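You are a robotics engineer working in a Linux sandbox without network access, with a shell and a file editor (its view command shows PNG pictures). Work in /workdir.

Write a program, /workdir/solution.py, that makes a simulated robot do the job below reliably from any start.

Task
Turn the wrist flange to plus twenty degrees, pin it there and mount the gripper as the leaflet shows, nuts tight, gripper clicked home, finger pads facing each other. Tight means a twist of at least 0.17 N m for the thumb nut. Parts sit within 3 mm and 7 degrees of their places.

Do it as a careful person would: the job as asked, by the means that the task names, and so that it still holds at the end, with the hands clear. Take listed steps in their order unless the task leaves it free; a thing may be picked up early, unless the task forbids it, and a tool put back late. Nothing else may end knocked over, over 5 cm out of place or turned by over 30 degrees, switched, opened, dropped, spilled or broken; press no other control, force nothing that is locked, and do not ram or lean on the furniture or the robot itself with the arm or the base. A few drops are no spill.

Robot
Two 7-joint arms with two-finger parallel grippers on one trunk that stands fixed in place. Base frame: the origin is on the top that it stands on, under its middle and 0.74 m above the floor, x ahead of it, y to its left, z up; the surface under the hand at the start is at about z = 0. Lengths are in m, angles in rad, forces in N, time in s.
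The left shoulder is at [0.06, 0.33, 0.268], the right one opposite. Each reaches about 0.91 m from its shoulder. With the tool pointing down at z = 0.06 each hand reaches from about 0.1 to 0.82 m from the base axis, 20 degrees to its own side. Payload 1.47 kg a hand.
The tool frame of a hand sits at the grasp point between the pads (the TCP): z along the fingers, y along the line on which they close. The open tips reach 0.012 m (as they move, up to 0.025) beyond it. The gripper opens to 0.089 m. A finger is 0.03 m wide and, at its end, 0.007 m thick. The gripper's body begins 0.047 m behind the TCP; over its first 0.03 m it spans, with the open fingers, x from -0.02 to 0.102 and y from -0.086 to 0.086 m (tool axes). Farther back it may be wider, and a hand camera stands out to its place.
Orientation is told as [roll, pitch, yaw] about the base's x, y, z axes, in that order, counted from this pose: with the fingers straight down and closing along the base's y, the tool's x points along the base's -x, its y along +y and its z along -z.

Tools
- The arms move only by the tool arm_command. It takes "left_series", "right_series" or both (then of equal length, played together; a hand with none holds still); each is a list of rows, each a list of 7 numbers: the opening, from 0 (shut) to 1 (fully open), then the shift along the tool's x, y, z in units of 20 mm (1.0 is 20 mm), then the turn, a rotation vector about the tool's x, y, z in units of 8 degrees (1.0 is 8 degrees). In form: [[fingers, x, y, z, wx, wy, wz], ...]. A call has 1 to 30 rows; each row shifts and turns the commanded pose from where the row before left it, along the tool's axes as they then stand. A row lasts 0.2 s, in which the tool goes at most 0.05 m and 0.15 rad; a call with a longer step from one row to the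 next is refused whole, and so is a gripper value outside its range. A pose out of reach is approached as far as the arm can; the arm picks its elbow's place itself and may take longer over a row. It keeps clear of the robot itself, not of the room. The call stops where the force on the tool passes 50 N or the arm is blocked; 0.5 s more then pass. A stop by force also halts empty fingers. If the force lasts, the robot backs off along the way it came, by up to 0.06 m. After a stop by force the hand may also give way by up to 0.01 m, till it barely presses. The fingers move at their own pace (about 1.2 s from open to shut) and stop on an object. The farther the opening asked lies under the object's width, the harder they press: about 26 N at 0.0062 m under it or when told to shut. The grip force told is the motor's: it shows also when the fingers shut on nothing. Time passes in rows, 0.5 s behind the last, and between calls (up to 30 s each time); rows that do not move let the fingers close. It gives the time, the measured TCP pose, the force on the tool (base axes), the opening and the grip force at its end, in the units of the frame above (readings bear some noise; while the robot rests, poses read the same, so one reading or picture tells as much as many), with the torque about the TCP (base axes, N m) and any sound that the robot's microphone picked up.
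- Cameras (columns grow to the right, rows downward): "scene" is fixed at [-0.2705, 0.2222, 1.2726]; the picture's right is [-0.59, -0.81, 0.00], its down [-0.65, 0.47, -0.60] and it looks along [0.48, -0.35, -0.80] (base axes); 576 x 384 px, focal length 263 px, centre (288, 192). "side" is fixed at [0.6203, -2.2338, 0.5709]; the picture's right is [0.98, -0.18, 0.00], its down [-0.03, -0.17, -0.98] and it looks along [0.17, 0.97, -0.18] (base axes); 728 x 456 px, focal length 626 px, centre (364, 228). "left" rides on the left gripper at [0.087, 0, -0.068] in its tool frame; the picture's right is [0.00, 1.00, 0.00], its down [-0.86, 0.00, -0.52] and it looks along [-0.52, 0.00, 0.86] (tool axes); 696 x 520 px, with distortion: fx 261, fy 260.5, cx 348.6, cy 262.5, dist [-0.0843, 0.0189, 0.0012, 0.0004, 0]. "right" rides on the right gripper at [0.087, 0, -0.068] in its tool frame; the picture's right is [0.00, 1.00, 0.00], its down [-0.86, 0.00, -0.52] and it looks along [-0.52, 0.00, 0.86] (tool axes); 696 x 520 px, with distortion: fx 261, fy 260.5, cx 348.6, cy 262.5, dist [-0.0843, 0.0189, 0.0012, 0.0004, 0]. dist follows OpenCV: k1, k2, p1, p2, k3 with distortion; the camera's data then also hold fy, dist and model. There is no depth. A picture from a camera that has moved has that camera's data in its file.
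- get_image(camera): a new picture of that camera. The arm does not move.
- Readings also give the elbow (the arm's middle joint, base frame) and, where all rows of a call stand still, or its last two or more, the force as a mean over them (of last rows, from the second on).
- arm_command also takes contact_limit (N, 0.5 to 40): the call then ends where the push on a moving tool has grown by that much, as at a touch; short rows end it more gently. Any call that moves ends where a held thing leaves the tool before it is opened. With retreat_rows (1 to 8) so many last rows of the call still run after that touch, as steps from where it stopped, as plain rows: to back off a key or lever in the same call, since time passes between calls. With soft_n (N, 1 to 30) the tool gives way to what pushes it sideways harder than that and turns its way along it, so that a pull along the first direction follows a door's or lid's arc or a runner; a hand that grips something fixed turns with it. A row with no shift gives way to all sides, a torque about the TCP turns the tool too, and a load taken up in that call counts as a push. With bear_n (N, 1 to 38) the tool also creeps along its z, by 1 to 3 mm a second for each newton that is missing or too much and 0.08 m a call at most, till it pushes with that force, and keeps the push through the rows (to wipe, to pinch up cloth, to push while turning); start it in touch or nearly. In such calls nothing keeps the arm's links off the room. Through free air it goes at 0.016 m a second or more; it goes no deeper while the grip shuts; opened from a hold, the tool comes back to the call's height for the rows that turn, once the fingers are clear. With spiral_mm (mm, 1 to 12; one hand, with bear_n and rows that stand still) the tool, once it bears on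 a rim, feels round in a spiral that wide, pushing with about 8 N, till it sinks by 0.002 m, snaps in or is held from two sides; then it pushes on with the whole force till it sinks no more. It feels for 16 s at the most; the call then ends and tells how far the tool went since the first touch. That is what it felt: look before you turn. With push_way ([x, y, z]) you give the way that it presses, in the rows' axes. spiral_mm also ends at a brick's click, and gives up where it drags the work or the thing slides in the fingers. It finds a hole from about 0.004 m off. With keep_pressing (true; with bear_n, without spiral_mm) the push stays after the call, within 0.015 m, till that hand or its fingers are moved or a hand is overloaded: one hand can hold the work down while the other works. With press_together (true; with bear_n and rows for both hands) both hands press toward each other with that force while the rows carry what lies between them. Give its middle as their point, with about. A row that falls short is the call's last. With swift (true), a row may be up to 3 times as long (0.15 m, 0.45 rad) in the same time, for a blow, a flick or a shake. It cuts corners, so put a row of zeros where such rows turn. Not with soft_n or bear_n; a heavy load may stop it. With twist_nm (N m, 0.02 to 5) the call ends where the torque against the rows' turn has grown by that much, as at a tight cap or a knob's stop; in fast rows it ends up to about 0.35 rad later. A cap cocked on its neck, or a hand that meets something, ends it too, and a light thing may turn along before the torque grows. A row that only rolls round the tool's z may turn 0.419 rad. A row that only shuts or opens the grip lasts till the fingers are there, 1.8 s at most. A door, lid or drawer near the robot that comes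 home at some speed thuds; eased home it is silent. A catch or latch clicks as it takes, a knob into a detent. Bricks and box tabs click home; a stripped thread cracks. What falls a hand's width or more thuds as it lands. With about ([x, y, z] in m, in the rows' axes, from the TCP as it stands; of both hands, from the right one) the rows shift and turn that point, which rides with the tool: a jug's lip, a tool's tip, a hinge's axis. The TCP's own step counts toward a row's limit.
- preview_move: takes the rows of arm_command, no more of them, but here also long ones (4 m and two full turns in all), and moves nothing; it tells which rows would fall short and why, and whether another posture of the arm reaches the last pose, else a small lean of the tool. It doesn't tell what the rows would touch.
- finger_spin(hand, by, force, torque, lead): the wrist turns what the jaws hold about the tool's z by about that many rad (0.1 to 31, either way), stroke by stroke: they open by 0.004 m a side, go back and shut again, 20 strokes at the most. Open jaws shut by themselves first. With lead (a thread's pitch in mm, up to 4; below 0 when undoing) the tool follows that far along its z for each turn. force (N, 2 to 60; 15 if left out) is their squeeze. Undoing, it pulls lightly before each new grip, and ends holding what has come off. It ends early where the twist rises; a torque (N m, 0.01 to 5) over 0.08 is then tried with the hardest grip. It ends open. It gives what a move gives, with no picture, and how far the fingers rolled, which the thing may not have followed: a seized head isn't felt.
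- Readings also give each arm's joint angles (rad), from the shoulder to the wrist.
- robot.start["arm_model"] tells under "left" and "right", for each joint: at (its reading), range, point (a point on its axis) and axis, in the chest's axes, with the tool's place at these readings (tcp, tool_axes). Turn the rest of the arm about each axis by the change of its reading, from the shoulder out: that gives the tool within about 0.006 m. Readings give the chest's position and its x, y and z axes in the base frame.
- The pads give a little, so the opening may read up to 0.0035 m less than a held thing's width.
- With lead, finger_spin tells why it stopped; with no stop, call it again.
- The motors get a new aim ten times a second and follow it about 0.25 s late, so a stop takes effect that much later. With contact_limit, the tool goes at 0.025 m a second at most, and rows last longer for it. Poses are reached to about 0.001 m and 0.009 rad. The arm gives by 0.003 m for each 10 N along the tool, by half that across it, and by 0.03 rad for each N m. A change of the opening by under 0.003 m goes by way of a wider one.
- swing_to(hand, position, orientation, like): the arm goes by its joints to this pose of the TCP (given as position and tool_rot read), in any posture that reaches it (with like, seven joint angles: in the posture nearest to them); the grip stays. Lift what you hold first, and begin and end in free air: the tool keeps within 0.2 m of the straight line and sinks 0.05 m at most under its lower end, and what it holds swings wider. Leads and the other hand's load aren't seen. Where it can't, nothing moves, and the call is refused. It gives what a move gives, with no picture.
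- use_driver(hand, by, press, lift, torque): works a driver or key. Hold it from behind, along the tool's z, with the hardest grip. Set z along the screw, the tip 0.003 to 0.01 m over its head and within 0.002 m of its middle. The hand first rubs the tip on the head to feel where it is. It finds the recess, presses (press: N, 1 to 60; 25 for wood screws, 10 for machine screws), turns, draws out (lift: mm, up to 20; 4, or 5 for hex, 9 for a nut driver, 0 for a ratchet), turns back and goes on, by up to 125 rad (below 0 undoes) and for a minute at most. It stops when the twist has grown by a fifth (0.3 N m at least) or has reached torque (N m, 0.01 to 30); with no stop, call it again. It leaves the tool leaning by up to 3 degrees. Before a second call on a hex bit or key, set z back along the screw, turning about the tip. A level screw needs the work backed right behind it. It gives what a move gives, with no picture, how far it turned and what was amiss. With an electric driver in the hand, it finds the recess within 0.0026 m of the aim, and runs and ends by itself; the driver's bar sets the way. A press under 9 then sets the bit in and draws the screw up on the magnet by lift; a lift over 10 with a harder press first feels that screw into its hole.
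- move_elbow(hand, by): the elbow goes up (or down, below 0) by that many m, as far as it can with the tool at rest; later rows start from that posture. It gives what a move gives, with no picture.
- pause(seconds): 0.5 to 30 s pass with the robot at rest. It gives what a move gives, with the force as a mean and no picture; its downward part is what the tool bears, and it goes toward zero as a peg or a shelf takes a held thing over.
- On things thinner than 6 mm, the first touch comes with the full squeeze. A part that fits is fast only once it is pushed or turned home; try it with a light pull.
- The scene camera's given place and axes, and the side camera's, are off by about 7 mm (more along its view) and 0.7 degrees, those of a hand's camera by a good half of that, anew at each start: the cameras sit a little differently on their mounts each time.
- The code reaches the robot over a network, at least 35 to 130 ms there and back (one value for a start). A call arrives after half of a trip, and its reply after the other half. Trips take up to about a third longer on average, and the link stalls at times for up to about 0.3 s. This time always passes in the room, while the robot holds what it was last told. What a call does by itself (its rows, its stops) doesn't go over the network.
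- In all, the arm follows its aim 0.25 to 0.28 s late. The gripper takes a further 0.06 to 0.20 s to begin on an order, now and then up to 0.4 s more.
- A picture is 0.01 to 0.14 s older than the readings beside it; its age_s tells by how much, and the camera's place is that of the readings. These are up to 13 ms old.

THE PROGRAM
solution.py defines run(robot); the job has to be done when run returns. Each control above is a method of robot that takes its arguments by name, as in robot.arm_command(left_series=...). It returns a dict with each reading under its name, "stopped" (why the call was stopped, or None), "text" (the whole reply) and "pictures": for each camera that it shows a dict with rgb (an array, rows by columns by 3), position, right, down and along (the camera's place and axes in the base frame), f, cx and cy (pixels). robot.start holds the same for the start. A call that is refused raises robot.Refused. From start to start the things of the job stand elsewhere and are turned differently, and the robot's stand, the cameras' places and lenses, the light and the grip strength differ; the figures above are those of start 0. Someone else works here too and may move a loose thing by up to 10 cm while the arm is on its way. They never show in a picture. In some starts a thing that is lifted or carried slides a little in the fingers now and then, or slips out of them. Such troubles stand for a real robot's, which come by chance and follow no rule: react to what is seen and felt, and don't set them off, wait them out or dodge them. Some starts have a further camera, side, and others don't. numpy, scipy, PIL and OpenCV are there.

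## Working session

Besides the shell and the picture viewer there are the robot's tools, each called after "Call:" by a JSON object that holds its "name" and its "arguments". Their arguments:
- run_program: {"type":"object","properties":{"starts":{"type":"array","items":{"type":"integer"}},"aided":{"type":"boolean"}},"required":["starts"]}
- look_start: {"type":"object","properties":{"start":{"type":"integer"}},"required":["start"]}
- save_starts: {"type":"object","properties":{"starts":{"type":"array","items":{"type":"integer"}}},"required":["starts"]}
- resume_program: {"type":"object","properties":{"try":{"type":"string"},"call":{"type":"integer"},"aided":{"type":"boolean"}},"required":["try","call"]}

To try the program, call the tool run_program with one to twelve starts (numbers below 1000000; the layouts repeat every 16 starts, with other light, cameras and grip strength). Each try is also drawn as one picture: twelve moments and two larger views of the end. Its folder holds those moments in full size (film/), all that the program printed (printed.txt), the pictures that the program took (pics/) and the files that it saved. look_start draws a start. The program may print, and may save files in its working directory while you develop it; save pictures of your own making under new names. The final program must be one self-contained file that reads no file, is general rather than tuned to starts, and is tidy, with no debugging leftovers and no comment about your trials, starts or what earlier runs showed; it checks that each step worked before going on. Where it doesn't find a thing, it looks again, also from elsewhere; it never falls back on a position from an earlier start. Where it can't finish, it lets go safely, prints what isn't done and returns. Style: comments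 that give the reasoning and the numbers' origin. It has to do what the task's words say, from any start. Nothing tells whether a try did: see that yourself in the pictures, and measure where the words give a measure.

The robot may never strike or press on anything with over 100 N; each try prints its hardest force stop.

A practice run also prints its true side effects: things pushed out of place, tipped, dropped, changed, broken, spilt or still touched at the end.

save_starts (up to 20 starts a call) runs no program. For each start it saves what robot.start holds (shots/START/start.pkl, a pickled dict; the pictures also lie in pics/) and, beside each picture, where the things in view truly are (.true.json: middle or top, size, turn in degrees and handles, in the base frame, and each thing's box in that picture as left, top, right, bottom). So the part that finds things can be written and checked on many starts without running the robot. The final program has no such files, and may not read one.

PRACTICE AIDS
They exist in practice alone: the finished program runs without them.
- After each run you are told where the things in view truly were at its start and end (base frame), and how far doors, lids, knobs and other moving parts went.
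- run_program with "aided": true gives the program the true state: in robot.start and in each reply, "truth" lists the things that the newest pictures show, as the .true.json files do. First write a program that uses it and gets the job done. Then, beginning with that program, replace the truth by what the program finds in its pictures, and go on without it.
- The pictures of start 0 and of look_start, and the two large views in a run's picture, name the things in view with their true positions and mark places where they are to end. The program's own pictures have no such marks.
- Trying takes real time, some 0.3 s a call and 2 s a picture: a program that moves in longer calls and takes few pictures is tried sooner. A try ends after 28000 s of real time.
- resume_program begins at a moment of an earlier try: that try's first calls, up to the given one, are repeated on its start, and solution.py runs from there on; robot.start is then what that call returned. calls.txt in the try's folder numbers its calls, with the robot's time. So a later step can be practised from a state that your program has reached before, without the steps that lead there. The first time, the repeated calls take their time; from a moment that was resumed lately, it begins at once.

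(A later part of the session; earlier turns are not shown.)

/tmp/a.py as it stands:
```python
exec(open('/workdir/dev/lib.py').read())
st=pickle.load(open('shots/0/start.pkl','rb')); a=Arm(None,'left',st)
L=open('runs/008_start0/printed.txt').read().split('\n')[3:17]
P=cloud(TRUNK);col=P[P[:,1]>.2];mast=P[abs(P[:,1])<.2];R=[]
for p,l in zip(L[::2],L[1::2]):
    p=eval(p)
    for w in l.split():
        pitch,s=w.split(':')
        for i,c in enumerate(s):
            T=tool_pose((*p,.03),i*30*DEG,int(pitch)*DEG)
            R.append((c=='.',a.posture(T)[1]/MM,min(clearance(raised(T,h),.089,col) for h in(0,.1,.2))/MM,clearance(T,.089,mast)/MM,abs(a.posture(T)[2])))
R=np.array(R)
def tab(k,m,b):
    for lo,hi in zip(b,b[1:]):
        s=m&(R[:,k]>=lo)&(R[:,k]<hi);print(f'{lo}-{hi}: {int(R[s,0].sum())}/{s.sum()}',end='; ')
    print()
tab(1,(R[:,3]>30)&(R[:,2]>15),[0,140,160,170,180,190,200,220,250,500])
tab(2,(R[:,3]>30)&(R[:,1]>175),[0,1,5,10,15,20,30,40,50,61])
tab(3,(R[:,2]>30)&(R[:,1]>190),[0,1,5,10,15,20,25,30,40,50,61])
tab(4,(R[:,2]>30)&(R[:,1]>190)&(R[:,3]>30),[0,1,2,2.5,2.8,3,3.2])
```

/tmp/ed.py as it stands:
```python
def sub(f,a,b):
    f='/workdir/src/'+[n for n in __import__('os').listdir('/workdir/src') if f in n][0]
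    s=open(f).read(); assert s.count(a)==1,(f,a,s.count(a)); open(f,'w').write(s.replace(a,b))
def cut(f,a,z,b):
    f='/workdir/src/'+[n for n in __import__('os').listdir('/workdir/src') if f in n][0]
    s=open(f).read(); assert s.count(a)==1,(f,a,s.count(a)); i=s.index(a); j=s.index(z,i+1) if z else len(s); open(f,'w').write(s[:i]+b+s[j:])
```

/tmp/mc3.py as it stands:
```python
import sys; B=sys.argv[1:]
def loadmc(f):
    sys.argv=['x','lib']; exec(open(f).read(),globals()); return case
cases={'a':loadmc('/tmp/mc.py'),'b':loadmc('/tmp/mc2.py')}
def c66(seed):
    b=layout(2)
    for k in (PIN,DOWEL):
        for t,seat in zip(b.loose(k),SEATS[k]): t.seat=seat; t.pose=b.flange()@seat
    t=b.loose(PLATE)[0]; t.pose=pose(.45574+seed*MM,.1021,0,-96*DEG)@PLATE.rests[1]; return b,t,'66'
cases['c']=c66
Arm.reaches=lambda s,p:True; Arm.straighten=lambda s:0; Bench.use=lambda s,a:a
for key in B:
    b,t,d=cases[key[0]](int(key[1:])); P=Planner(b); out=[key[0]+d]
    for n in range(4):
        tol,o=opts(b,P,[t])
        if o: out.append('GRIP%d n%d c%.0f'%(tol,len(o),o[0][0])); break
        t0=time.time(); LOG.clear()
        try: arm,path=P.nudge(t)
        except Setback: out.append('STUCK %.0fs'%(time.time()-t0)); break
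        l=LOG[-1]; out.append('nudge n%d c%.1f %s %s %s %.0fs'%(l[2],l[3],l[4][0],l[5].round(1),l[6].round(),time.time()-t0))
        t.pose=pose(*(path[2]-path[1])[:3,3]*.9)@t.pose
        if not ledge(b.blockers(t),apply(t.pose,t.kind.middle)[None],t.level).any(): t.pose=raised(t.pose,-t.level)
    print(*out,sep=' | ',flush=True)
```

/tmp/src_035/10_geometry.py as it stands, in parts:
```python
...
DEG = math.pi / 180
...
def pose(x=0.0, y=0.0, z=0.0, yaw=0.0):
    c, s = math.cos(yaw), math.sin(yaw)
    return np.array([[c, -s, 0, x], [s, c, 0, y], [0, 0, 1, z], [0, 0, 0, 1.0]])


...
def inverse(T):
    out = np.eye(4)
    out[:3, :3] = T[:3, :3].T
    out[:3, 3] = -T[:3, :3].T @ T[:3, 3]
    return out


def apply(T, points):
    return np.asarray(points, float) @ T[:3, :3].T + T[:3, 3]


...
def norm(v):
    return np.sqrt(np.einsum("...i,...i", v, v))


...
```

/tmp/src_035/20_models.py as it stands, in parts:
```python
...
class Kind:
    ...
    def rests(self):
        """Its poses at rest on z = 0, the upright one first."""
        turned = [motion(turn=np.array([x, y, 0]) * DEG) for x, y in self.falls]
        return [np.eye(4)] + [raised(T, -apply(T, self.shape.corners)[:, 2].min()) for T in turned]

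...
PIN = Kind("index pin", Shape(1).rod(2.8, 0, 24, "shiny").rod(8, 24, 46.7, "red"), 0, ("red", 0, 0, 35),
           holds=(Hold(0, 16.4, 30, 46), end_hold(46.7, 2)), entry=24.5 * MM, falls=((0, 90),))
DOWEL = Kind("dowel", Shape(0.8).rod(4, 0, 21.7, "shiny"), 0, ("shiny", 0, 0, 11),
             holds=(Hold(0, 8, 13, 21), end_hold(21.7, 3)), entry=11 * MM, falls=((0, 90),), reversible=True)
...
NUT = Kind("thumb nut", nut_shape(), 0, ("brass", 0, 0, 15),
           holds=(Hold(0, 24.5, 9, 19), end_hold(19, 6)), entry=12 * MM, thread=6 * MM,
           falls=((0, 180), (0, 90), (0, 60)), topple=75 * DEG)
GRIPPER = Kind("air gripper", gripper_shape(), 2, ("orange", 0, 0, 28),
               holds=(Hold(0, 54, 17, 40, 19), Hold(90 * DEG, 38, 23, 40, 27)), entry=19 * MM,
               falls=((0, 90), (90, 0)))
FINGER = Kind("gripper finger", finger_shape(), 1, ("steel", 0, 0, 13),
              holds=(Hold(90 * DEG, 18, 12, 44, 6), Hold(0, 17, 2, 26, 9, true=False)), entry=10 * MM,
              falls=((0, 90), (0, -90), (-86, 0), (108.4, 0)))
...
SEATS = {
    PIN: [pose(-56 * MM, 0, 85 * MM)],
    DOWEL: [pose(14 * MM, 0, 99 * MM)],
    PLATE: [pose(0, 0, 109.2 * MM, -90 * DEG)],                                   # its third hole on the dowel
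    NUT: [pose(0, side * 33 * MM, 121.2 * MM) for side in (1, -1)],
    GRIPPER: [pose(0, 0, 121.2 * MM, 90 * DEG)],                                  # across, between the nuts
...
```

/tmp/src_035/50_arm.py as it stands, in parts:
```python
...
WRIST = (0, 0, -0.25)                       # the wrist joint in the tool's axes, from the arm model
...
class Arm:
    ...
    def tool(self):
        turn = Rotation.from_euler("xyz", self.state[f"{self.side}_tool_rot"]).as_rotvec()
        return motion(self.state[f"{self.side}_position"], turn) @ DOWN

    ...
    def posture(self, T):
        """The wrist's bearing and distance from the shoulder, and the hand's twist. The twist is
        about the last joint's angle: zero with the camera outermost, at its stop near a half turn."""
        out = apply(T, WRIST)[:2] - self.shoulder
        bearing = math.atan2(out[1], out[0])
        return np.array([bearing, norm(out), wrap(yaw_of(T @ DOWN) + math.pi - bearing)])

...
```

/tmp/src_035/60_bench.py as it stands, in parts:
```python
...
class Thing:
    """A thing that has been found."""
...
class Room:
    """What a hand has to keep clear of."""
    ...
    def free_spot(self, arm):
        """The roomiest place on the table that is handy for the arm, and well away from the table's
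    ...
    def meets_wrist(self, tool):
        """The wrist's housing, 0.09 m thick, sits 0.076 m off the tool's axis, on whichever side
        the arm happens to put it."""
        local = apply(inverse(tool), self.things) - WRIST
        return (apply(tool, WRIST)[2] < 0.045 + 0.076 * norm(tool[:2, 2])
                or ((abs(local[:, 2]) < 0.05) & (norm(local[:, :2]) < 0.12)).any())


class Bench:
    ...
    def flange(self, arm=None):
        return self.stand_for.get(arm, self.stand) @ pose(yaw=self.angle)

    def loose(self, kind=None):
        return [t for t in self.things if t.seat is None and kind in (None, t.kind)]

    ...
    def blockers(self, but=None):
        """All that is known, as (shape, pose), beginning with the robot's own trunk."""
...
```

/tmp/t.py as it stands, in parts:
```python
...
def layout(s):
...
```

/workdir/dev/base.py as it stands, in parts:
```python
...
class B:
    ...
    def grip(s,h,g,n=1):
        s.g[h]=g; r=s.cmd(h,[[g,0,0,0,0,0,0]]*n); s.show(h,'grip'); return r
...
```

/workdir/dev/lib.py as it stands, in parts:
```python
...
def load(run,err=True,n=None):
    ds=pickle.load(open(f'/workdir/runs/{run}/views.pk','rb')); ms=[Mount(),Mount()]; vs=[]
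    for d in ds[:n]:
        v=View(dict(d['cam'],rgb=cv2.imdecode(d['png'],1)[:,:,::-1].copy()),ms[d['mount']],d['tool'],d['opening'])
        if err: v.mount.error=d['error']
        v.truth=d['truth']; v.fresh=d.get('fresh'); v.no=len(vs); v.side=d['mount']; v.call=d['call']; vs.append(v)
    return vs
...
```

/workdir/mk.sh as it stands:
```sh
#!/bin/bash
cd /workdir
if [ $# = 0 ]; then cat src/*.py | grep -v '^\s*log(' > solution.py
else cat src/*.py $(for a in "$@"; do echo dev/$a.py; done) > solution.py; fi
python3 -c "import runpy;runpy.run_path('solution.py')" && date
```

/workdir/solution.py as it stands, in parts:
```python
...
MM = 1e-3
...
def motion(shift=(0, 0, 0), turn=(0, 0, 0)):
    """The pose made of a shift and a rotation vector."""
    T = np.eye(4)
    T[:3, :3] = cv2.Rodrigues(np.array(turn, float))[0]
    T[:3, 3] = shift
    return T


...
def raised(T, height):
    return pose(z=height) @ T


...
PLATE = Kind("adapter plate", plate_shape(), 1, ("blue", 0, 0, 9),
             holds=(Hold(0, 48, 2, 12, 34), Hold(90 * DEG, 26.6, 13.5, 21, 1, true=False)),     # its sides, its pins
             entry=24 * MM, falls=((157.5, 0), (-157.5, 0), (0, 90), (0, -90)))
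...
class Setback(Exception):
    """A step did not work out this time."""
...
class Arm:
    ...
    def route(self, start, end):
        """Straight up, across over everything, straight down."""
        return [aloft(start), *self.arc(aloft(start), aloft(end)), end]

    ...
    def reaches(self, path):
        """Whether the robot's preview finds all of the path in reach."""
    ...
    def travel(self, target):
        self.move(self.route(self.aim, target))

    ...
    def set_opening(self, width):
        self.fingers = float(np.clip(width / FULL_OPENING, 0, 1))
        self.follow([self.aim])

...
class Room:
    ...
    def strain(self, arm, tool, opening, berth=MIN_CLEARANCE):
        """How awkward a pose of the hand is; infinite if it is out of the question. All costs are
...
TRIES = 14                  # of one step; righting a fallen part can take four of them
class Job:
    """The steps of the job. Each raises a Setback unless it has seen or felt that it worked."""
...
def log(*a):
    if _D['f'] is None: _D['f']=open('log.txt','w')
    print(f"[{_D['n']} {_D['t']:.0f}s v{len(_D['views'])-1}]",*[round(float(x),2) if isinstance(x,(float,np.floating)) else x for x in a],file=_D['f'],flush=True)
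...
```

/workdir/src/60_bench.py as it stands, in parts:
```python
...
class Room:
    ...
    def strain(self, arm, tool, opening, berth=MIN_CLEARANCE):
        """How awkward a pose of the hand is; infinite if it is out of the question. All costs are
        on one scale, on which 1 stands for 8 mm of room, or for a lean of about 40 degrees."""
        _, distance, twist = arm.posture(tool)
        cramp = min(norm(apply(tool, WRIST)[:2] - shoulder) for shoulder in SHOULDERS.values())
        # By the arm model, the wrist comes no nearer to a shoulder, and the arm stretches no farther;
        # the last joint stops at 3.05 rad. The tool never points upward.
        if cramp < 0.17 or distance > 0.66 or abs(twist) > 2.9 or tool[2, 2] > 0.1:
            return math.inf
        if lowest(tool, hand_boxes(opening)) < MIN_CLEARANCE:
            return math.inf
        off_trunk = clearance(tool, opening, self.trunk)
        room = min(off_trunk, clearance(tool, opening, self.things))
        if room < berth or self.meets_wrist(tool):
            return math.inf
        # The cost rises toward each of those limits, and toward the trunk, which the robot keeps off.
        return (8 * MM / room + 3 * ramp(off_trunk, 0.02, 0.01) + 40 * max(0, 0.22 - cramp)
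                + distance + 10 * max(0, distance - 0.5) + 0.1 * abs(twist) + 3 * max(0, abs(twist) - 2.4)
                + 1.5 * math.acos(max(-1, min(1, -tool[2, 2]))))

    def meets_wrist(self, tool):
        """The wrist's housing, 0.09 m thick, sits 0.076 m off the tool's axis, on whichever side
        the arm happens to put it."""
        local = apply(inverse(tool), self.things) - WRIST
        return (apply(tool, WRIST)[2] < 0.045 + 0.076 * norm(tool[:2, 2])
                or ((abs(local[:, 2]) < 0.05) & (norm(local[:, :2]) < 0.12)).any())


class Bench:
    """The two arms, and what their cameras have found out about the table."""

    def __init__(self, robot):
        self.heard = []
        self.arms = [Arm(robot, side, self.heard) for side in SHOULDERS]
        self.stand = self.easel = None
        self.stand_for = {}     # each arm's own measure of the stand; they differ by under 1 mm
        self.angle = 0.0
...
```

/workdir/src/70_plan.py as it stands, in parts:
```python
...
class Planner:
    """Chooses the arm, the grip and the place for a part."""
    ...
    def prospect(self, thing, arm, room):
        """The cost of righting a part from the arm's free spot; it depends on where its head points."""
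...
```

```bash
cd /workdir && cat > /tmp/e1.py <<'E'
exec(open('/tmp/ed.py').read())
cut('60_','    def meets_wrist','class Bench','''    def meets_wrist(self, tool, bearing):
        """The wrist's housing, 0.09 m thick, sits 0.076 m off the tool's axis, on whichever side the arm
        happens to put it. Only a tool that points away from the shoulder has it underneath."""
        height, outward = apply(tool, WRIST)[2], apply(pose(yaw=-bearing), tool[:3, 2])[0] > 0.2
        local = apply(inverse(tool), self.things[outward | (self.things[:, 2] > height - 0.07)]) - WRIST
        return (height < 0.045 + 0.076 * norm(tool[:2, 2])
                or ((abs(local[:, 2]) < 0.05) & (norm(local[:, :2]) < 0.12)).any())


''')
sub('60_','        _, distance, twist = arm.posture(tool)','        bearing, distance, twist = arm.posture(tool)')
sub('60_','self.meets_wrist(tool):','self.meets_wrist(tool, bearing):')
E
python3 /tmp/e1.py; cat > /tmp/chain2.py <<'E'
import sys; C=sys.argv[1:]; sys.argv=['x']
exec(open('/tmp/mc3.py').read())
for L in map(int,C):
 out=[]
 for kind,ri in ((DOWEL,1),(PIN,1),(NUT,2),(GRIPPER,1),(GRIPPER,2),(FINGER,1),(FINGER,3),(FINGER,4)):
  b=layout(L)
  for k,seats in SEATS.items():
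    if k is kind: break
    for t,seat in zip(b.loose(k),seats): t.seat=seat; t.pose=b.flange()@seat
  if len(b.loose(kind))>1: t=b.loose(kind)[0]; t.seat=SEATS[kind][L%2]; t.pose=b.flange()@t.seat
  if not b.loose(kind): b.things.append(Thing(kind,pose(.3,.2)))
  t=b.loose(kind)[0]; room=Room(b.blockers(t)); P=Planner(b); r=[]
  for a in b.arms:
    n=0
    for i,yaw in enumerate((0,90,180,270,30,120,210,300,60,150,240,330)):
      c=P.prospect(Thing(kind,pose(*room.free_spot(a),0,yaw*DEG)@kind.rests[ri]),a,room)
      if c<17.9: break
    r.append('%d:%.0f'%(i,c) if c<17.9 else 'XXX')
  out.append(kind.name[-3:]+str(ri)+' '+' '.join(r))
 print(L,*out,sep=' | ',flush=True)
E
export OMP_NUM_THREADS=1 OPENBLAS_NUM_THREADS=1; timeout 570 python3 /tmp/chain2.py 8 9 10 11 12 13 14 15 > /tmp/o1.txt & timeout 570 python3 /tmp/chain2.py 0 1 2 3 4 5 6 7; wait; cat /tmp/o1.txt
```

```text
0 | wel1 0:12 0:12 | pin1 0:9 0:9 | nut2 0:12 0:8 | per1 0:12 0:5 | per2 0:8 0:8 | ger1 0:16 0:11 | ger3 0:5 0:5 | ger4 2:8 0:8
1 | wel1 0:12 0:15 | pin1 0:13 0:12 | nut2 0:8 0:8 | per1 0:8 0:5 | per2 0:8 0:8 | ger1 0:10 0:10 | ger3 0:6 1:6 | ger4 0:14 0:10
2 | wel1 0:9 XXX | pin1 0:10 0:10 | nut2 0:9 0:8 | per1 0:7 0:5 | per2 0:8 0:9 | ger1 0:10 0:10 | ger3 0:12 0:12 | ger4 0:10 0:9
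3 | wel1 0:12 0:15 | pin1 0:12 0:10 | nut2 0:8 0:9 | per1 0:15 0:5 | per2 0:9 0:10 | ger1 0:13 1:10 | ger3 0:7 0:7 | ger4 0:9 0:9
4 | wel1 0:12 0:12 | pin1 0:12 0:12 | nut2 0:8 0:8 | per1 0:7 0:4 | per2 0:11 0:9 | ger1 0:10 2:11 | ger3 0:8 0:8 | ger4 2:6 0:7
5 | wel1 0:10 5:16 | pin1 0:12 0:12 | nut2 0:8 0:8 | per1 0:8 0:5 | per2 0:7 0:8 | ger1 0:10 0:10 | ger3 0:6 1:6 | ger4 0:15 0:10
6 | wel1 0:9 0:9 | pin1 0:10 0:10 | nut2 0:9 0:9 | per1 0:7 0:5 | per2 0:7 0:8 | ger1 0:10 0:10 | ger3 0:12 0:12 | ger4 0:14 0:9
7 | wel1 0:12 0:12 | pin1 0:8 0:13 | nut2 0:9 0:10 | per1 0:5 0:5 | per2 0:8 0:8 | ger1 0:10 1:10 | ger3 0:7 0:6 | ger4 2:10 0:10
8 | wel1 0:9 0:10 | pin1 0:12 0:12 | nut2 0:9 0:8 | per1 0:6 0:5 | per2 0:9 0:10 | ger1 0:11 0:10 | ger3 0:8 0:8 | ger4 2:6 0:7
9 | wel1 0:12 0:15 | pin1 0:9 0:9 | nut2 0:8 0:9 | per1 0:7 0:5 | per2 0:7 0:8 | ger1 0:16 0:16 | ger3 0:6 0:6 | ger4 0:6 0:6
10 | wel1 0:12 0:9 | pin1 0:9 0:9 | nut2 0:10 0:8 | per1 0:6 0:5 | per2 0:8 0:9 | ger1 0:10 0:10 | ger3 0:5 0:5 | ger4 1:8 0:8
11 | wel1 0:9 0:10 | pin1 0:8 0:9 | nut2 0:8 0:10 | per1 0:5 0:5 | per2 0:7 0:8 | ger1 0:11 0:16 | ger3 0:7 0:6 | ger4 2:6 0:7
12 | wel1 0:12 0:12 | pin1 0:11 0:9 | nut2 0:12 0:8 | per1 0:15 0:5 | per2 0:7 0:9 | ger1 0:16 0:16 | ger3 0:5 0:5 | ger4 2:6 0:7
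13 | wel1 0:12 0:9 | pin1 0:8 0:8 | nut2 0:8 0:10 | per1 0:6 0:5 | per2 0:8 0:7 | ger1 0:10 0:13 | ger3 0:7 1:14 | ger4 1:7 0:6
14 | wel1 0:12 0:12 | pin1 0:8 0:8 | nut2 0:12 0:8 | per1 0:9 0:4 | per2 0:7 0:7 | ger1 0:13 0:13 | ger3 0:5 0:5 | ger4 0:13 0:6
15 | wel1 0:9 0:9 | pin1 0:10 0:10 | nut2 0:8 0:9 | per1 0:7 0:5 | per2 0:7 0:9 | ger1 0:10 0:10 | ger3 0:7 0:12 | ger4 0:10 0:8
```

```bash
cd /workdir && cat > dev/tip.py <<'E'
_carry=Job.carry; _init=Job.__init__
def _jinit(s,robot):
    _init(s,robot)
    s.rng=np.random.default_rng(_SEED+int(abs(robot.start['left_position'][1]*1e4+robot.start['pictures']['left']['f']*100)))
    ks=[PIN,PLATE,NUT,GRIPPER,FINGER,FINGER]
    s.drops=[DOWEL]+[ks[i] for i in s.rng.choice(6,2,replace=False)]
    log('DROPS',[k.name for k in s.drops])
def _jcarry(s,plan):
    if plan.thing.kind not in s.drops or plan.seat is None or plan.thing.pose[2,2]<.99: return _carry(s,plan)
    arm=plan.arm; room=Room(s.bench.blockers(plan.thing)); k=plan.thing.kind
    for i in range(3000):
        d=s.rng.normal(0,.05,2); xy=plan.thing.pose[:2,3]+d
        if norm(room.points[:,:2]-xy).min()<(.05 if k in (PLATE,GRIPPER) else .025): continue
        a=s.rng.uniform(0,6.3); ang=s.rng.uniform(*((60,80) if k in(PLATE,NUT,GRIPPER) else (25,45)))*DEG
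        T=pose(*xy,0,s.rng.uniform(0,6.3))@motion(turn=(ang*math.cos(a),ang*math.sin(a),0))
        T=raised(T,s.rng.uniform(.03,.08)-Thing(k,T).level)@plan.grip.tool
        if room.strain(arm,T,plan.grip.opening,.015)<4 and arm.reaches(arm.route(arm.aim,T)): break
    else: return _carry(s,plan)
    s.drops.remove(k)
    arm.travel(T); log('DROP',k.name,T[:3,3]/MM); arm.set_opening(plan.grip.width+10*MM); arm.set_opening(0)
    raise Setback('induced')
Job.__init__=_jinit; Job.carry=_jcarry; _SEED=1; TRIES=9
def peek(arm): return ''
E
./mk.sh debug tip && python3 /tmp/t.py 2 && python3 - <<'E'
import runpy,pickle
g=runpy.run_path('/workdir/solution.py')
import os; os.chdir('/tmp')
class R:
    Refused=KeyError
    start=pickle.load(open('/workdir/shots/0/start.pkl','rb'))
j=g['Job'](R); print(j.drops[0].name)
E
```

```text
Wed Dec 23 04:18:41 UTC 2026
2 19s
dowel
```

Call:
{"name": "run_program", "arguments": {"starts": [1600,1602,1603,1605,1606,1607,1609,1611,1613,1615], "aided": true}}

```text
start 1600: the program ran to its end; ended at 1331 s after 485 calls; force stops 0; side effects: none; picture: runs/037_start1600/film.png
truly, at the start (base frame, m): index pin middle [0.337, 0.138, 0.024], turned -129.0 degrees; dowel middle [0.27, 0.165, 0.033], turned -109.0 degrees; adapter plate middle [0.095, 0.183, 0.011], turned -6.0 degrees; gripper finger middle [0.193, 0.107, 0.024], turned -105.0 degrees; gripper finger middle [0.318, -0.193, 0.024], turned -137.0 degrees; thumb nut middle [0.371, 0.025, 0.01], turned -166.0 degrees; thumb nut middle [0.209, -0.111, 0.01], turned 178.0 degrees; air gripper middle [0.378, -0.239, 0.03], turned 79.0 degrees; wrist flange middle [0.277, 0.01, 0.102], turned to -0.0 degrees (shut -45.0, open 45.0); leaflet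 middle [0.507, 0.078, 0.133], turned -93.0 degrees; pin block middle [0.276, 0.183, 0.015], turned -109.0 degrees
truly, at the end (base frame, m): index pin middle [0.227, -0.009, 0.109], turned -141.0 degrees; adapter plate middle [0.28, 0.01, 0.12], turned -70.0 degrees; gripper finger middle [0.295, 0.015, 0.195], turned 110.0 degrees; gripper finger middle [0.265, 0.004, 0.195], turned -70.0 degrees; thumb nut middle [0.291, -0.021, 0.13], turned 135.0 degrees; thumb nut middle [0.269, 0.041, 0.13], turned -103.0 degrees; air gripper middle [0.28, 0.01, 0.151], turned 110.0 degrees
truly, parts that move: wrist flange turns from -45 (shut) to 45 (open) degrees: -0 at the start, -0 to 21 on the way, 20 at the end
Setback: induced.
Setback: the dowel had to be set down for another grip.
Setback: the left arm did not get through (out of reach).
Setback: induced.
Setback: induced.
Setback: the gripper finger had to be set down for another grip.
Setback: the gripper finger had to be set down for another grip.
The gripper is mounted.

start 1602: the program ran to its end; ended at 1255 s after 542 calls; force stops 0; side effects: wrist nut on the floor; picture: runs/037_start1602/film.png
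truly, at the start (base frame, m): index pin middle [0.278, -0.03, 0.024], turned -15.0 degrees; dowel middle [0.344, 0.259, 0.033], turned -119.0 degrees; adapter plate middle [0.425, 0.123, 0.011], turned 116.0 degrees; gripper finger middle [0.201, -0.156, 0.024], turned -41.0 degrees; gripper finger middle [0.216, -0.044, 0.024], turned 11.0 degrees; thumb nut middle [0.295, -0.183, 0.01], turned 71.0 degrees; thumb nut middle [0.22, 0.005, 0.01], turned 136.0 degrees; air gripper middle [0.268, -0.275, 0.03], turned -64.0 degrees; wrist flange middle [0.277, 0.11, 0.102], turned to -0.0 degrees (shut -45.0, open 45.0); leaflet middle [0.595, 0.148, 0.133], turned -90.0 degrees; pin block middle [0.353, 0.276, 0.015], turned -119.0 degrees
truly, at the end (base frame, m): index pin middle [0.228, 0.09, 0.109], turned -14.0 degrees; dowel middle [0.293, 0.115, 0.11], turned 97.0 degrees; adapter plate middle [0.28, 0.11, 0.12], turned -70.0 degrees; gripper finger middle [0.201, -0.156, 0.024], turned -41.0 degrees; gripper finger middle [0.216, -0.044, 0.024], turned 11.0 degrees; thumb nut middle [0.268, 0.141, 0.13], turned 154.0 degrees; air gripper middle [0.267, -0.275, 0.03], turned -63.0 degrees
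truly, parts that move: wrist flange turns from -45 (shut) to 45 (open) degrees: -0 at the start, -0 to 21.6 on the way, 20.6 at the end
Setback: induced.
Setback: induced.
Setback: the thumb nut was not found.
Setback: the thumb nut was not found.
Setback: the thumb nut was not found.
Setback: the thumb nut was not found.
Setback: the thumb nut was not found.
Setback: the thumb nut was not found.
Setback: the thumb nut was not found.
Setback: the thumb nut was not found.
Setback: the thumb nut was not found.
Not done: fit the second thumb nut; fit the air gripper; fit the first gripper finger; fit the second gripper finger; make sure that the gripper is clicked home.

start 1603: the program ran to its end; ended at 1409 s after 478 calls; force stops 1, the hardest at 70 N; side effects: none; picture: runs/037_start1603/film.png
truly, at the start (base frame, m): index pin middle [0.135, 0.218, 0.024], turned -48.0 degrees; dowel middle [0.306, 0.167, 0.033], turned -105.0 degrees; adapter plate middle [0.086, 0.082, 0.011], turned -74.0 degrees; gripper finger middle [0.168, -0.237, 0.024], turned 173.0 degrees; gripper finger middle [0.391, -0.201, 0.024], turned 167.0 degrees; thumb nut middle [0.325, -0.056, 0.01], turned 167.0 degrees; thumb nut middle [0.118, -0.209, 0.01], turned -132.0 degrees; air gripper middle [0.252, -0.225, 0.03], turned -173.0 degrees; leaflet middle [0.531, 0.144, 0.133], turned -99.0 degrees; wrist flange middle [0.227, 0.01, 0.102], turned to -0.0 degrees (shut -45.0, open 45.0); pin block middle [0.311, 0.186, 0.015], turned -105.0 degrees
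truly, at the end (base frame, m): index pin middle [0.177, -0.009, 0.109], turned -167.0 degrees; adapter plate middle [0.23, 0.009, 0.12], turned -70.0 degrees; gripper finger middle [0.245, 0.015, 0.195], turned 110.0 degrees; gripper finger middle [0.215, 0.004, 0.195], turned -72.0 degrees; thumb nut middle [0.241, -0.021, 0.13], turned -133.0 degrees; thumb nut middle [0.219, 0.041, 0.13], turned 81.0 degrees; air gripper middle [0.23, 0.009, 0.151], turned -70.0 degrees
truly, parts that move: wrist flange turns from -45 (shut) to 45 (open) degrees: -0 at the start, -0 to 20.8 on the way, 19.4 at the end
Setback: induced.
Setback: induced.
Setback: induced.
Setback: the gripper finger had to be set down for another grip.
Setback: the right arm did not get through (stopped in row 2 (right hand): the force on the tool passed its limit at 70 N (the readings are from after the stop); the commanded pose is now the measured one).
The gripper is mounted.

start 1605: the program ran to its end; ended at 1512 s after 648 calls; force stops 0; side effects: none; picture: runs/037_start1605/film.png
truly, at the start (base frame, m): index pin middle [0.368, 0.178, 0.024], turned 86.0 degrees; dowel middle [0.271, 0.183, 0.033], turned -96.0 degrees; adapter plate middle [0.34, 0.317, 0.011], turned 94.0 degrees; gripper finger middle [0.27, -0.199, 0.024], turned 169.0 degrees; gripper finger middle [0.402, -0.113, 0.024], turned 164.0 degrees; thumb nut middle [0.083, 0.063, 0.01], turned 11.0 degrees; thumb nut middle [0.12, 0.11, 0.01], turned 159.0 degrees; air gripper middle [0.362, 0.059, 0.03], turned -61.0 degrees; wrist flange middle [0.227, 0.06, 0.102], turned to -0.0 degrees (shut -45.0, open 45.0); leaflet middle [0.546, 0.096, 0.133], turned -92.0 degrees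; pin block middle [0.274, 0.203, 0.015], turned -96.0 degrees
truly, at the end (base frame, m): adapter plate middle [0.311, 0.406, 0.024], turned 159.0 degrees; gripper finger middle [0.27, -0.199, 0.024], turned 169.0 degrees; gripper finger middle [0.402, -0.113, 0.024], turned 164.0 degrees; thumb nut middle [0.083, 0.063, 0.01], turned 11.0 degrees; thumb nut middle [0.12, 0.11, 0.01], turned 159.0 degrees; air gripper middle [0.362, 0.059, 0.03], turned -61.0 degrees
truly, parts that move: wrist flange turns from -45 (shut) to 45 (open) degrees: -0 at the start, -0 to 20.5 on the way, 20.2 at the end
Setback: induced.
Setback: the dowel was not found.
Setback: the dowel had to be set down for another grip.
Setback: induced.
Setback: the adapter plate had to be set down for another grip.
Setback: the adapter plate was not found.
Setback: the adapter plate was not found.
Setback: the adapter plate was not found.
Setback: the adapter plate was not found.
Setback: the adapter plate was not found.
Setback: the adapter plate was not found.
Setback: the adapter plate was not found.
Not done: fit the adapter plate; fit the first thumb nut; fit the second thumb nut; fit the air gripper; fit the first gripper finger; fit the second gripper finger; make sure that the gripper is clicked home.

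start 1606: the program ran to its end; ended at 1465 s after 534 calls; force stops 0; side effects: none; picture: runs/037_start1606/film.png
truly, at the start (base frame, m): index pin middle [0.376, 0.074, 0.024], turned -63.0 degrees; dowel middle [0.304, 0.257, 0.033], turned -56.0 degrees; adapter plate middle [0.305, -0.048, 0.011], turned -128.0 degrees; gripper finger middle [0.45, -0.072, 0.024], turned 120.0 degrees; gripper finger middle [0.204, -0.039, 0.024], turned -77.0 degrees; thumb nut middle [0.436, 0.271, 0.01], turned -89.0 degrees; thumb nut middle [0.111, -0.084, 0.01], turned 109.0 degrees; air gripper middle [0.412, 0.196, 0.03], turned 147.0 degrees; wrist flange middle [0.277, 0.11, 0.102], turned to -0.0 degrees (shut -45.0, open 45.0); leaflet middle [0.592, 0.161, 0.133], turned -86.0 degrees; pin block middle [0.293, 0.273, 0.015], turned -56.0 degrees
truly, at the end (base frame, m): index pin middle [0.227, 0.091, 0.109], turned -82.0 degrees; adapter plate middle [0.28, 0.11, 0.12], turned -70.0 degrees; gripper finger middle [0.295, 0.115, 0.195], turned 110.0 degrees; gripper finger middle [0.265, 0.104, 0.195], turned -70.0 degrees; thumb nut middle [0.269, 0.141, 0.13], turned 137.0 degrees; thumb nut middle [0.291, 0.079, 0.13], turned 140.0 degrees; air gripper middle [0.28, 0.11, 0.151], turned 110.0 degrees
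truly, parts that move: wrist flange turns from -45 (shut) to 45 (open) degrees: -0 at the start, -0 to 20.7 on the way, 20.2 at the end
Setback: induced.
Setback: the dowel had to be set down for another grip.
Setback: the left arm did not get through (stopped in row 13 (left hand): the held thing left the tool; the commanded pose is now the measured one).
Setback: the adapter plate had to be set down for another grip.
Setback: the left arm did not get through (out of reach).
Setback: the left arm did not get through (stopped in row 12 (left hand): the held thing left the tool; the commanded pose is now the measured one).
Setback: the thumb nut had to be set down for another grip.
Setback: induced.
The gripper is mounted.

start 1607: the program ran to its end; ended at 1101 s after 419 calls; force stops 0; side effects: none; picture: runs/037_start1607/film.png
truly, at the start (base frame, m): index pin middle [0.304, 0.018, 0.024], turned -122.0 degrees; dowel middle [0.14, 0.042, 0.033], turned -90.0 degrees; adapter plate middle [0.34, 0.124, 0.011], turned 179.0 degrees; gripper finger middle [0.361, -0.158, 0.024], turned 69.0 degrees; gripper finger middle [0.123, -0.16, 0.024], turned -99.0 degrees; thumb nut middle [0.265, -0.396, 0.01], turned 138.0 degrees; thumb nut middle [0.247, -0.222, 0.01], turned -165.0 degrees; air gripper middle [0.196, -0.287, 0.03], turned 157.0 degrees; leaflet middle [0.516, -0.214, 0.133], turned -85.0 degrees; wrist flange middle [0.227, -0.09, 0.102], turned to -0.0 degrees (shut -45.0, open 45.0); pin block middle [0.14, 0.062, 0.015], turned -90.0 degrees
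truly, at the end (base frame, m): index pin middle [0.177, -0.109, 0.109], turned -135.0 degrees; dowel middle [0.243, -0.085, 0.11], turned 178.0 degrees; adapter plate middle [0.231, -0.09, 0.12], turned -70.0 degrees; gripper finger middle [0.245, -0.085, 0.195], turned 110.0 degrees; gripper finger middle [0.216, -0.096, 0.195], turned -69.0 degrees; thumb nut middle [0.219, -0.059, 0.13], turned -65.0 degrees; thumb nut middle [0.241, -0.121, 0.13], turned -138.0 degrees; air gripper middle [0.231, -0.09, 0.151], turned -70.0 degrees
truly, parts that move: wrist flange turns from -45 (shut) to 45 (open) degrees: -0 at the start, -0 to 20.9 on the way, 19.8 at the end
Setback: induced.
Setback: the right arm did not get through (stopped in row 6 (right hand): the arm was blocked (arm near the robot's body); the commanded pose is now the measured one).
Setback: induced.
Setback: induced.
The gripper is mounted.

start 1609: the program ran to its end; ended at 1599 s after 568 calls; force stops 0; side effects: none; picture: runs/037_start1609/film.png
truly, at the start (base frame, m): index pin middle [0.378, 0.277, 0.024], turned -42.0 degrees; dowel middle [0.174, 0.188, 0.033], turned -123.0 degrees; adapter plate middle [0.384, 0.15, 0.011], turned 51.0 degrees; gripper finger middle [0.385, -0.135, 0.024], turned 77.0 degrees; gripper finger middle [0.317, -0.139, 0.024], turned 104.0 degrees; thumb nut middle [0.139, 0.118, 0.01], turned -142.0 degrees; thumb nut middle [0.238, -0.095, 0.01], turned 27.0 degrees; air gripper middle [0.162, -0.252, 0.03], turned 86.0 degrees; wrist flange middle [0.277, 0.01, 0.102], turned to -0.0 degrees (shut -45.0, open 45.0); pin block middle [0.185, 0.205, 0.015], turned -123.0 degrees; leaflet middle [0.604, 0.01,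 0.133], turned -90.0 degrees
truly, at the end (base frame, m): index pin middle [0.227, -0.009, 0.109], turned -107.0 degrees; adapter plate middle [0.281, 0.01, 0.12], turned -71.0 degrees; gripper finger middle [0.295, 0.015, 0.195], turned 110.0 degrees; gripper finger middle [0.266, 0.005, 0.195], turned -70.0 degrees; thumb nut middle [0.291, -0.021, 0.13], turned -73.0 degrees; air gripper middle [0.281, 0.01, 0.151], turned -70.0 degrees
truly, parts that move: wrist flange turns from -45 (shut) to 45 (open) degrees: -0 at the start, -0 to 21.2 on the way, 19.5 at the end
Setback: induced.
Setback: the dowel had to be set down for another grip.
Setback: induced.
Setback: the fingers did not close on the thumb nut.
Setback: the thumb nut had to be set down for another grip.
Setback: the left arm did not get through (out of reach).
Setback: induced.
Setback: the gripper finger had to be set down for another grip.
Setback: the gripper finger had to be set down for another grip.
The gripper is mounted.

start 1611: the program ran to its end; ended at 1106 s after 444 calls; force stops 0; side effects: none; picture: runs/037_start1611/film.png
truly, at the start (base frame, m): index pin middle [0.36, 0.186, 0.024], turned 161.0 degrees; dowel middle [0.22, 0.039, 0.033], turned -66.0 degrees; adapter plate middle [0.311, 0.091, 0.011], turned 73.0 degrees; gripper finger middle [0.264, -0.422, 0.024], turned -140.0 degrees; gripper finger middle [0.122, -0.031, 0.024], turned 44.0 degrees; thumb nut middle [0.405, -0.066, 0.01], turned -66.0 degrees; thumb nut middle [0.311, -0.422, 0.01], turned -118.0 degrees; air gripper middle [0.289, -0.275, 0.03], turned -124.0 degrees; wrist flange middle [0.227, -0.09, 0.102], turned to -0.0 degrees (shut -45.0, open 45.0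); leaflet middle [0.545, -0.1, 0.133], turned -89.0 degrees; pin block middle [0.211, 0.057, 0.015], turned -66.0 degrees
truly, at the end (base frame, m): index pin middle [0.177, -0.109, 0.109], turned 125.0 degrees; dowel middle [0.243, -0.085, 0.11], turned -176.0 degrees; adapter plate middle [0.327, 0.211, 0.024], turned -40.0 degrees; gripper finger middle [0.264, -0.422, 0.024], turned -140.0 degrees; gripper finger middle [0.121, -0.031, 0.024], turned 46.0 degrees; thumb nut middle [0.405, -0.066, 0.01], turned -66.0 degrees; thumb nut middle [0.311, -0.422, 0.01], turned -118.0 degrees; air gripper middle [0.289, -0.275, 0.03], turned -124.0 degrees
truly, parts that move: wrist flange turns from -45 (shut) to 45 (open) degrees: -0 at the start, -0 to 20.6 on the way, 20.4 at the end
Setback: induced.
Setback: the dowel had to be set down for another grip.
Setback: the dowel does not show where it was put.
Setback: induced.
Setback: the adapter plate had to be set down for another grip.
Setback: the adapter plate was not found.
Setback: the adapter plate was not found.
Setback: the adapter plate was not found.
Setback: the adapter plate was not found.
Setback: the adapter plate was not found.
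Setback: the adapter plate was not found.
Setback: the adapter plate was not found.
Not done: fit the adapter plate; fit the first thumb nut; fit the second thumb nut; fit the air gripper; fit the first gripper finger; fit the second gripper finger; make sure that the gripper is clicked home.

start 1613: the program ran to its end; ended at 520 s after 229 calls; force stops 0; side effects: none; picture: runs/037_start1613/film.png
truly, at the start (base frame, m): index pin middle [0.264, 0.091, 0.024], turned -72.0 degrees; adapter plate middle [0.346, 0.146, 0.011], turned -170.0 degrees; gripper finger middle [0.322, -0.379, 0.024], turned -130.0 degrees; gripper finger middle [0.298, -0.304, 0.024], turned 152.0 degrees; thumb nut middle [0.25, -0.418, 0.01], turned -101.0 degrees; air gripper middle [0.397, -0.01, 0.03], turned 164.0 degrees; wrist flange middle [0.277, -0.04, 0.102], turned to -0.0 degrees (shut -45.0, open 45.0); leaflet middle [0.543, -0.157, 0.133], turned -88.0 degrees; pin block middle [0.138, 0.071, 0.015], turned -84.0 degrees
truly, at the end (base frame, m): index pin middle [0.227, -0.059, 0.109], turned 155.0 degrees; dowel middle [0.215, -0.009, 0.004], turned 161.0 degrees; adapter plate middle [0.346, 0.146, 0.011], turned -170.0 degrees; gripper finger middle [0.322, -0.379, 0.024], turned -130.0 degrees; gripper finger middle [0.298, -0.304, 0.024], turned 152.0 degrees; thumb nut middle [0.087, -0.084, 0.01], turned 19.0 degrees; thumb nut middle [0.25, -0.418, 0.01], turned -101.0 degrees; air gripper middle [0.397, -0.01, 0.03], turned 164.0 degrees
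truly, parts that move: wrist flange turns from -45 (shut) to 45 (open) degrees: -0 at the start, -0 to 20.5 on the way, 19.4 at the end
Setback: induced.
Setback: induced.
Setback: the dowel was not found.
Setback: the dowel lies where the fingers can neither grip nor push it.
Setback: the dowel lies where the fingers can neither grip nor push it.
Setback: the dowel lies where the fingers can neither grip nor push it.
Setback: the dowel lies where the fingers can neither grip nor push it.
Setback: the dowel lies where the fingers can neither grip nor push it.
Setback: the dowel lies where the fingers can neither grip nor push it.
Setback: the dowel lies where the fingers can neither grip nor push it.
Not done: fit the dowel; fit the adapter plate; fit the first thumb nut; fit the second thumb nut; fit the air gripper; fit the first gripper finger; fit the second gripper finger; make sure that the gripper is clicked home.

start 1615: the program ran to its end; ended at 559 s after 279 calls; force stops 0; side effects: wrist dowel is still touched; picture: runs/037_start1615/film.png
truly, at the start (base frame, m): index pin middle [0.243, 0.003, 0.024], turned -77.0 degrees; dowel middle [0.297, 0.257, 0.033], turned -93.0 degrees; adapter plate middle [0.416, 0.148, 0.011], turned 90.0 degrees; gripper finger middle [0.356, 0.139, 0.024], turned -67.0 degrees; gripper finger middle [0.298, -0.098, 0.024], turned 100.0 degrees; thumb nut middle [0.238, -0.193, 0.01], turned -149.0 degrees; thumb nut middle [0.133, -0.145, 0.01], turned 154.0 degrees; air gripper middle [0.399, 0.037, 0.03], turned 175.0 degrees; wrist flange middle [0.277, 0.11, 0.102], turned to -0.0 degrees (shut -45.0, open 45.0); leaflet middle [0.566, 0.209, 0.133], turned -91.0 degrees; pin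 block middle [0.298, 0.277, 0.015], turned -93.0 degrees
truly, at the end (base frame, m): index pin middle [0.228, 0.09, 0.109], turned -143.0 degrees; dowel middle [0.288, 0.119, 0.339], turned 45.0 degrees; adapter plate middle [0.416, 0.148, 0.011], turned 90.0 degrees; gripper finger middle [0.356, 0.139, 0.024], turned -67.0 degrees; gripper finger middle [0.298, -0.098, 0.024], turned 100.0 degrees; thumb nut middle [0.238, -0.193, 0.01], turned -149.0 degrees; thumb nut middle [0.133, -0.145, 0.01], turned 154.0 degrees; air gripper middle [0.399, 0.037, 0.03], turned 175.0 degrees; wrist flange middle [0.277, 0.109, 0.102], turned to 20.7 degrees (shut -45.0, open 45.0); pin block middle [0.298, 0.277, 0.015], turned -93.0 degrees; leaflet middle [0.566, 0.209, 0.133], turned -91.0 degrees
truly, parts that move: wrist flange turns from -45 (shut) to 45 (open) degrees: -0 at the start, -0 to 20.7 on the way, 20.7 at the end
Setback: induced.
Setback: induced.
Setback: the dowel does not show where it was put.
Setback: the dowel did not go in.
solution.py:2097: UserWarning: Gimbal lock detected. Setting third angle to zero since it is not possible to uniquely determine all angles.
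  self.clear_hand()
Setback: it found no way there; nothing moved.
Setback: it found no way there; nothing moved.
Setback: it found no way there; nothing moved.
Setback: it found no way there; nothing moved.
Setback: it found no way there; nothing moved.
Setback: it found no way there; nothing moved.
solution.py:2088: UserWarning: Gimbal lock detected. Setting third angle to zero since it is not possible to uniquely determine all angles.
  self.clear_hand()
Setback: it found no way there; nothing moved.
Setback: it found no way there; nothing moved.
Setback: it found no way there; nothing moved.
Setback: it found no way there; nothing moved.
Setback: it found no way there; nothing moved.
Setback: it found no way there; nothing moved.
Setback: it found no way there; nothing moved.
Setback: it found no way there; nothing moved.
Setback: it found no way there; nothing moved.
Not done: fit the dowel; fit the adapter plate; fit the first thumb nut; fit the second thumb nut; fit the air gripper; fit the first gripper finger; fit the second gripper finger; make sure that the gripper is clicked home; take the hands clear.
```

```bash
cd /workdir; cat > /tmp/l.sh <<'E'
#!/bin/bash
# run from to [width]
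grep -vE 'found|candidate|confirm|preview every|sightings|in hand|calib|angle' /workdir/runs/$1/log.txt | awk -v a=$2 -v b=$3 '{n=substr($1,2)+0} n>=a&&n<=b' | sed 's/true None//; s/held None//; s/; the commanded pose is now the measured one//; s/approached as far as the arm can//; s/arm_command//; s/ (0, 0)$//; s/  */ /g' | uniq | cut -c1-${4:-190}
E
chmod +x /tmp/l.sh; /tmp/l.sh 037_start1615 130 260; echo; grep -n "passed its" runs/037_start1603/log.txt | cut -c1-40
```

```text
[137 291s v38] gripped 22.0 8.2 8.0 [ 0.3 -0.5 -0.1] [0.37 0.07 0.43] [ 0.34 -0.43 -0.06 3.01 -0.05 0.56 -0.04]
[140 297s v38] DROP dowel [378.89 290.4 82.88]
[142 299s v38] SETBACK induced [ 0.79 -0.01 -0.88 2.5 0.42 1. -1.9 ]
[143 302s v38] LOST [([0.379, 0.293, 0.004], 143.0, 90, -0.002)]
[172 369s v49] examine dowel [0.36, 0.65] [371.03 284.85 4. ] [-1. 0. 0.] true [ 1.3 -0.4 -0. ] y0 t90
[172 369s v49] plan dowel 4 left 8.99 twist -2.16 -0.54 lean 0.08 90.0 open 20.0 2.46 True
[183 390s v51] gripped 22.1 7.8 8.0 [-0.7 0.5 -0.6] [0.46 0.14 0.43] [ 0.68 0.01 -0.61 2.75 0.01 0.39 -2.27]
[187 399s v51] gap dowel [-0.13 0.1 19.58] [-1.3 1.6 8.2] [] true [-0.6 0.3 18.2] y0 t2 held [-0.5 0.1 -1.5] y0 t2
[188 401s v51] gap dowel [-0.23 0.2 19.58] [-0.4 0.2 0.9] [] true [-0.6 0.3 18.2] y0 t2 held [-0.4 0.1 -1.5] y0 t2
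[189 408s v51] > the left tool went since the first touch: [0.0036, -0.0016, -0.0106] | stopped in row 3 (left hand): it sank and bears again, or is held from two sides
[195 421s v53] inspect dowel [-1.02 -2.05 -4.92] 0.0 0.68 true [-5.6 3.3 3.2] y0 t89
[205 439s v56] examine dowel [0, 0, 0, 0, 0.44, 0.7, 0.41] [277.23 123.76 114. ] [-1. 0. 0.] true [ 0.5 -0.2 -1. ] y0 t89
[205 439s v56] SETBACK the dowel does not show where it was put [ 0.32 -0.48 0.44 2.62 0.19 1. 1.77]
[207 452s v56] plan dowel 3 right 15.11 twist -1.61 1.05 lean 0.08 90.0 open 20.0 2.46 True
[216 468s v58] gripped 22.0 7.3 8.0 [-0.4 0.2 0.3] [-0.06 0.39 0.03] [ 0.34 0.29 0.76 2.05 -0.25 0.89 1.79]
[220 477s v58] gap dowel [ 0.48 -0.61 21.06] [ 1.2 -0.9 7.9] [] true [ 0.7 0.5 20.2] y0 t180 held [ 0.2 1.1 -0.8] y0 t180
[221 479s v58] gap dowel [ 0.18 -0.61 21.16] [-0.7 0.5 0.5] [] true [ 0.7 0.5 20.2] y0 t180 held [ 0.5 1.1 -1. ] y0 t180
[222 488s v58] > the right tool went since the first touch: [-0.0052, -0.0035, -0.0082] | the right forearm leant on something, up to 55 N | hardest press of base, trunk or arm so far: 54 N 
[222 488s v58] gap dowel [-5.02 -4.21 12.96] [-0.1 -0.4 0.3] [] true [-3.3 -2.5 12.1] y0 t179 held [ 0.1 1.6 -0.8] y0 t179
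[223 490s v58] > the right forearm leant on something, up to 16 N | hardest press of base, trunk or arm so far: 54 N
[224 490s v58] > hardest press of base, trunk or arm so far: 54 N
[225 491s v58] > hardest press of base, trunk or arm so far: 54 N
[225 491s v58] gap dowel [-0.92 -4.11 20.36] [ 0.1 -0.5 5.9] [] true [-0.3 -2.5 19.2] y0 t179 held [ 0.5 1.5 -1.3] y0 t179
[226 493s v58] > hardest press of base, trunk or arm so far: 54 N
[226 493s v58] gap dowel [-1.22 -4.01 20.36] [-0.5 1.3 0.1] [] true [-1.3 -2.5 19.2] y0 t179 held [-0.2 1.3 -1.3] y0 t179
[227 498s v58] > the right tool went since the first touch: [-0.0051, -0.0014, -0.0091] | the right forearm leant on something, up to 59 N | hardest press of base, trunk or arm so far: 59 N 
[227 498s v58] gap dowel [-5.82 -5.31 11.36] [0.8 0. 0. ] [] true [-5.3 -4.5 10.1] y0 t179 held [ 0.2 0.6 -1.4] y0 t179
[228 500s v58] > the right forearm leant on something, up to 7 N | hardest press of base, trunk or arm so far: 59 N
[229 501s v58] > hardest press of base, trunk or arm so far: 59 N
[230 502s v58] > hardest press of base, trunk or arm so far: 59 N
[230 502s v58] gap dowel [-1.72 5.09 16.76] [-1.1 1.3 -0.2] [] true [-1.3 6.5 16.2] y0 t180 held [ 0.5 1.3 -0.6] y0 t180
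[231 503s v58] > the right forearm leant on something, up to 53 N | hardest press of base, trunk or arm so far: 59 N
[231 503s v58] gap dowel [-1.32 4.89 17.46] [-0.5 0.1 0.4] [] true [-1.3 6.5 16.2] y0 t180 held [ 0.1 1.6 -1.3] y0 t180
[232 504s v58] > the right tool went since the first touch: [-0.0007, 0.0001, 0.0003] | the right forearm leant on something, up to 55 N | hardest press of base, trunk or arm so far: 59 N | 
[232 504s v58] gap dowel [-2.42 4.49 17.56] [-0.3 1.1 -0.3] [] true [-2.3 5.5 16.2] y0 t179 held [-0.2 1. -1.4] y0 t179
[233 506s v58] > the right forearm leant on something, up to 12 N | hardest press of base, trunk or arm so far: 59 N
[233 506s v58] SETBACK the dowel did not go in [-0.77 1.87 1.18 2.29 -2.61 -0.09 0.54]
[234 508s v58] > pause hardest press of base, trunk or arm so far: 59 N
[235 510s v58] > hardest press of base, trunk or arm so far: 59 N
[236 511s v58] > hardest press of base, trunk or arm so far: 59 N
[236 511s v58] straighten right [-0.76 1.5 1.65 2.4 -2.2 0. 0.72]
[238 514s v58] > pause hardest press of base, trunk or arm so far: 59 N
[239 515s v58] > hardest press of base, trunk or arm so far: 59 N
[239 515s v58] straighten right [-0.76 1.5 1.65 2.4 -2.2 0. 0.72]
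[241 517s v58] > pause hardest press of base, trunk or arm so far: 59 N
[242 518s v58] > hardest press of base, trunk or arm so far: 59 N
[242 518s v58] straighten right [-0.76 1.5 1.65 2.4 -2.2 0. 0.72]
[244 521s v58] > pause hardest press of base, trunk or arm so far: 59 N
[245 521s v58] > hardest press of base, trunk or arm so far: 59 N
[245 521s v58] straighten right [-0.76 1.5 1.65 2.4 -2.2 0. 0.72]
[247 524s v58] > pause hardest press of base, trunk or arm so far: 59 N
[248 525s v58] > hardest press of base, trunk or arm so far: 59 N
[248 525s v58] straighten right [-0.76 1.5 1.65 2.4 -2.2 0. 0.72]
[250 527s v58] > pause hardest press of base, trunk or arm so far: 59 N
[251 528s v58] > hardest press of base, trunk or arm so far: 59 N
[251 528s v58] straighten right [-0.76 1.5 1.65 2.4 -2.2 0. 0.72]
[253 531s v58] > pause hardest press of base, trunk or arm so far: 59 N
[254 532s v58] > hardest press of base, trunk or arm so far: 59 N
[254 532s v58] straighten right [-0.76 1.5 1.65 2.4 -2.2 0. 0.72]
[256 534s v58] > pause hardest press of base, trunk or arm so far: 59 N
[257 535s v58] > hardest press of base, trunk or arm so far: 59 N
[257 535s v58] straighten right [-0.76 1.5 1.65 2.4 -2.2 0. 0.72]
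[259 538s v58] > pause hardest press of base, trunk or arm so far: 59 N
[260 538s v58] > hardest press of base, trunk or arm so far: 59 N
[260 538s v58] straighten right [-0.76 1.5 1.65 2.4 -2.2 0. 0.72]

252:[432 1315s v93]    > arm_command sto
253:[432 1315s v93] SETBACK the right ar
```

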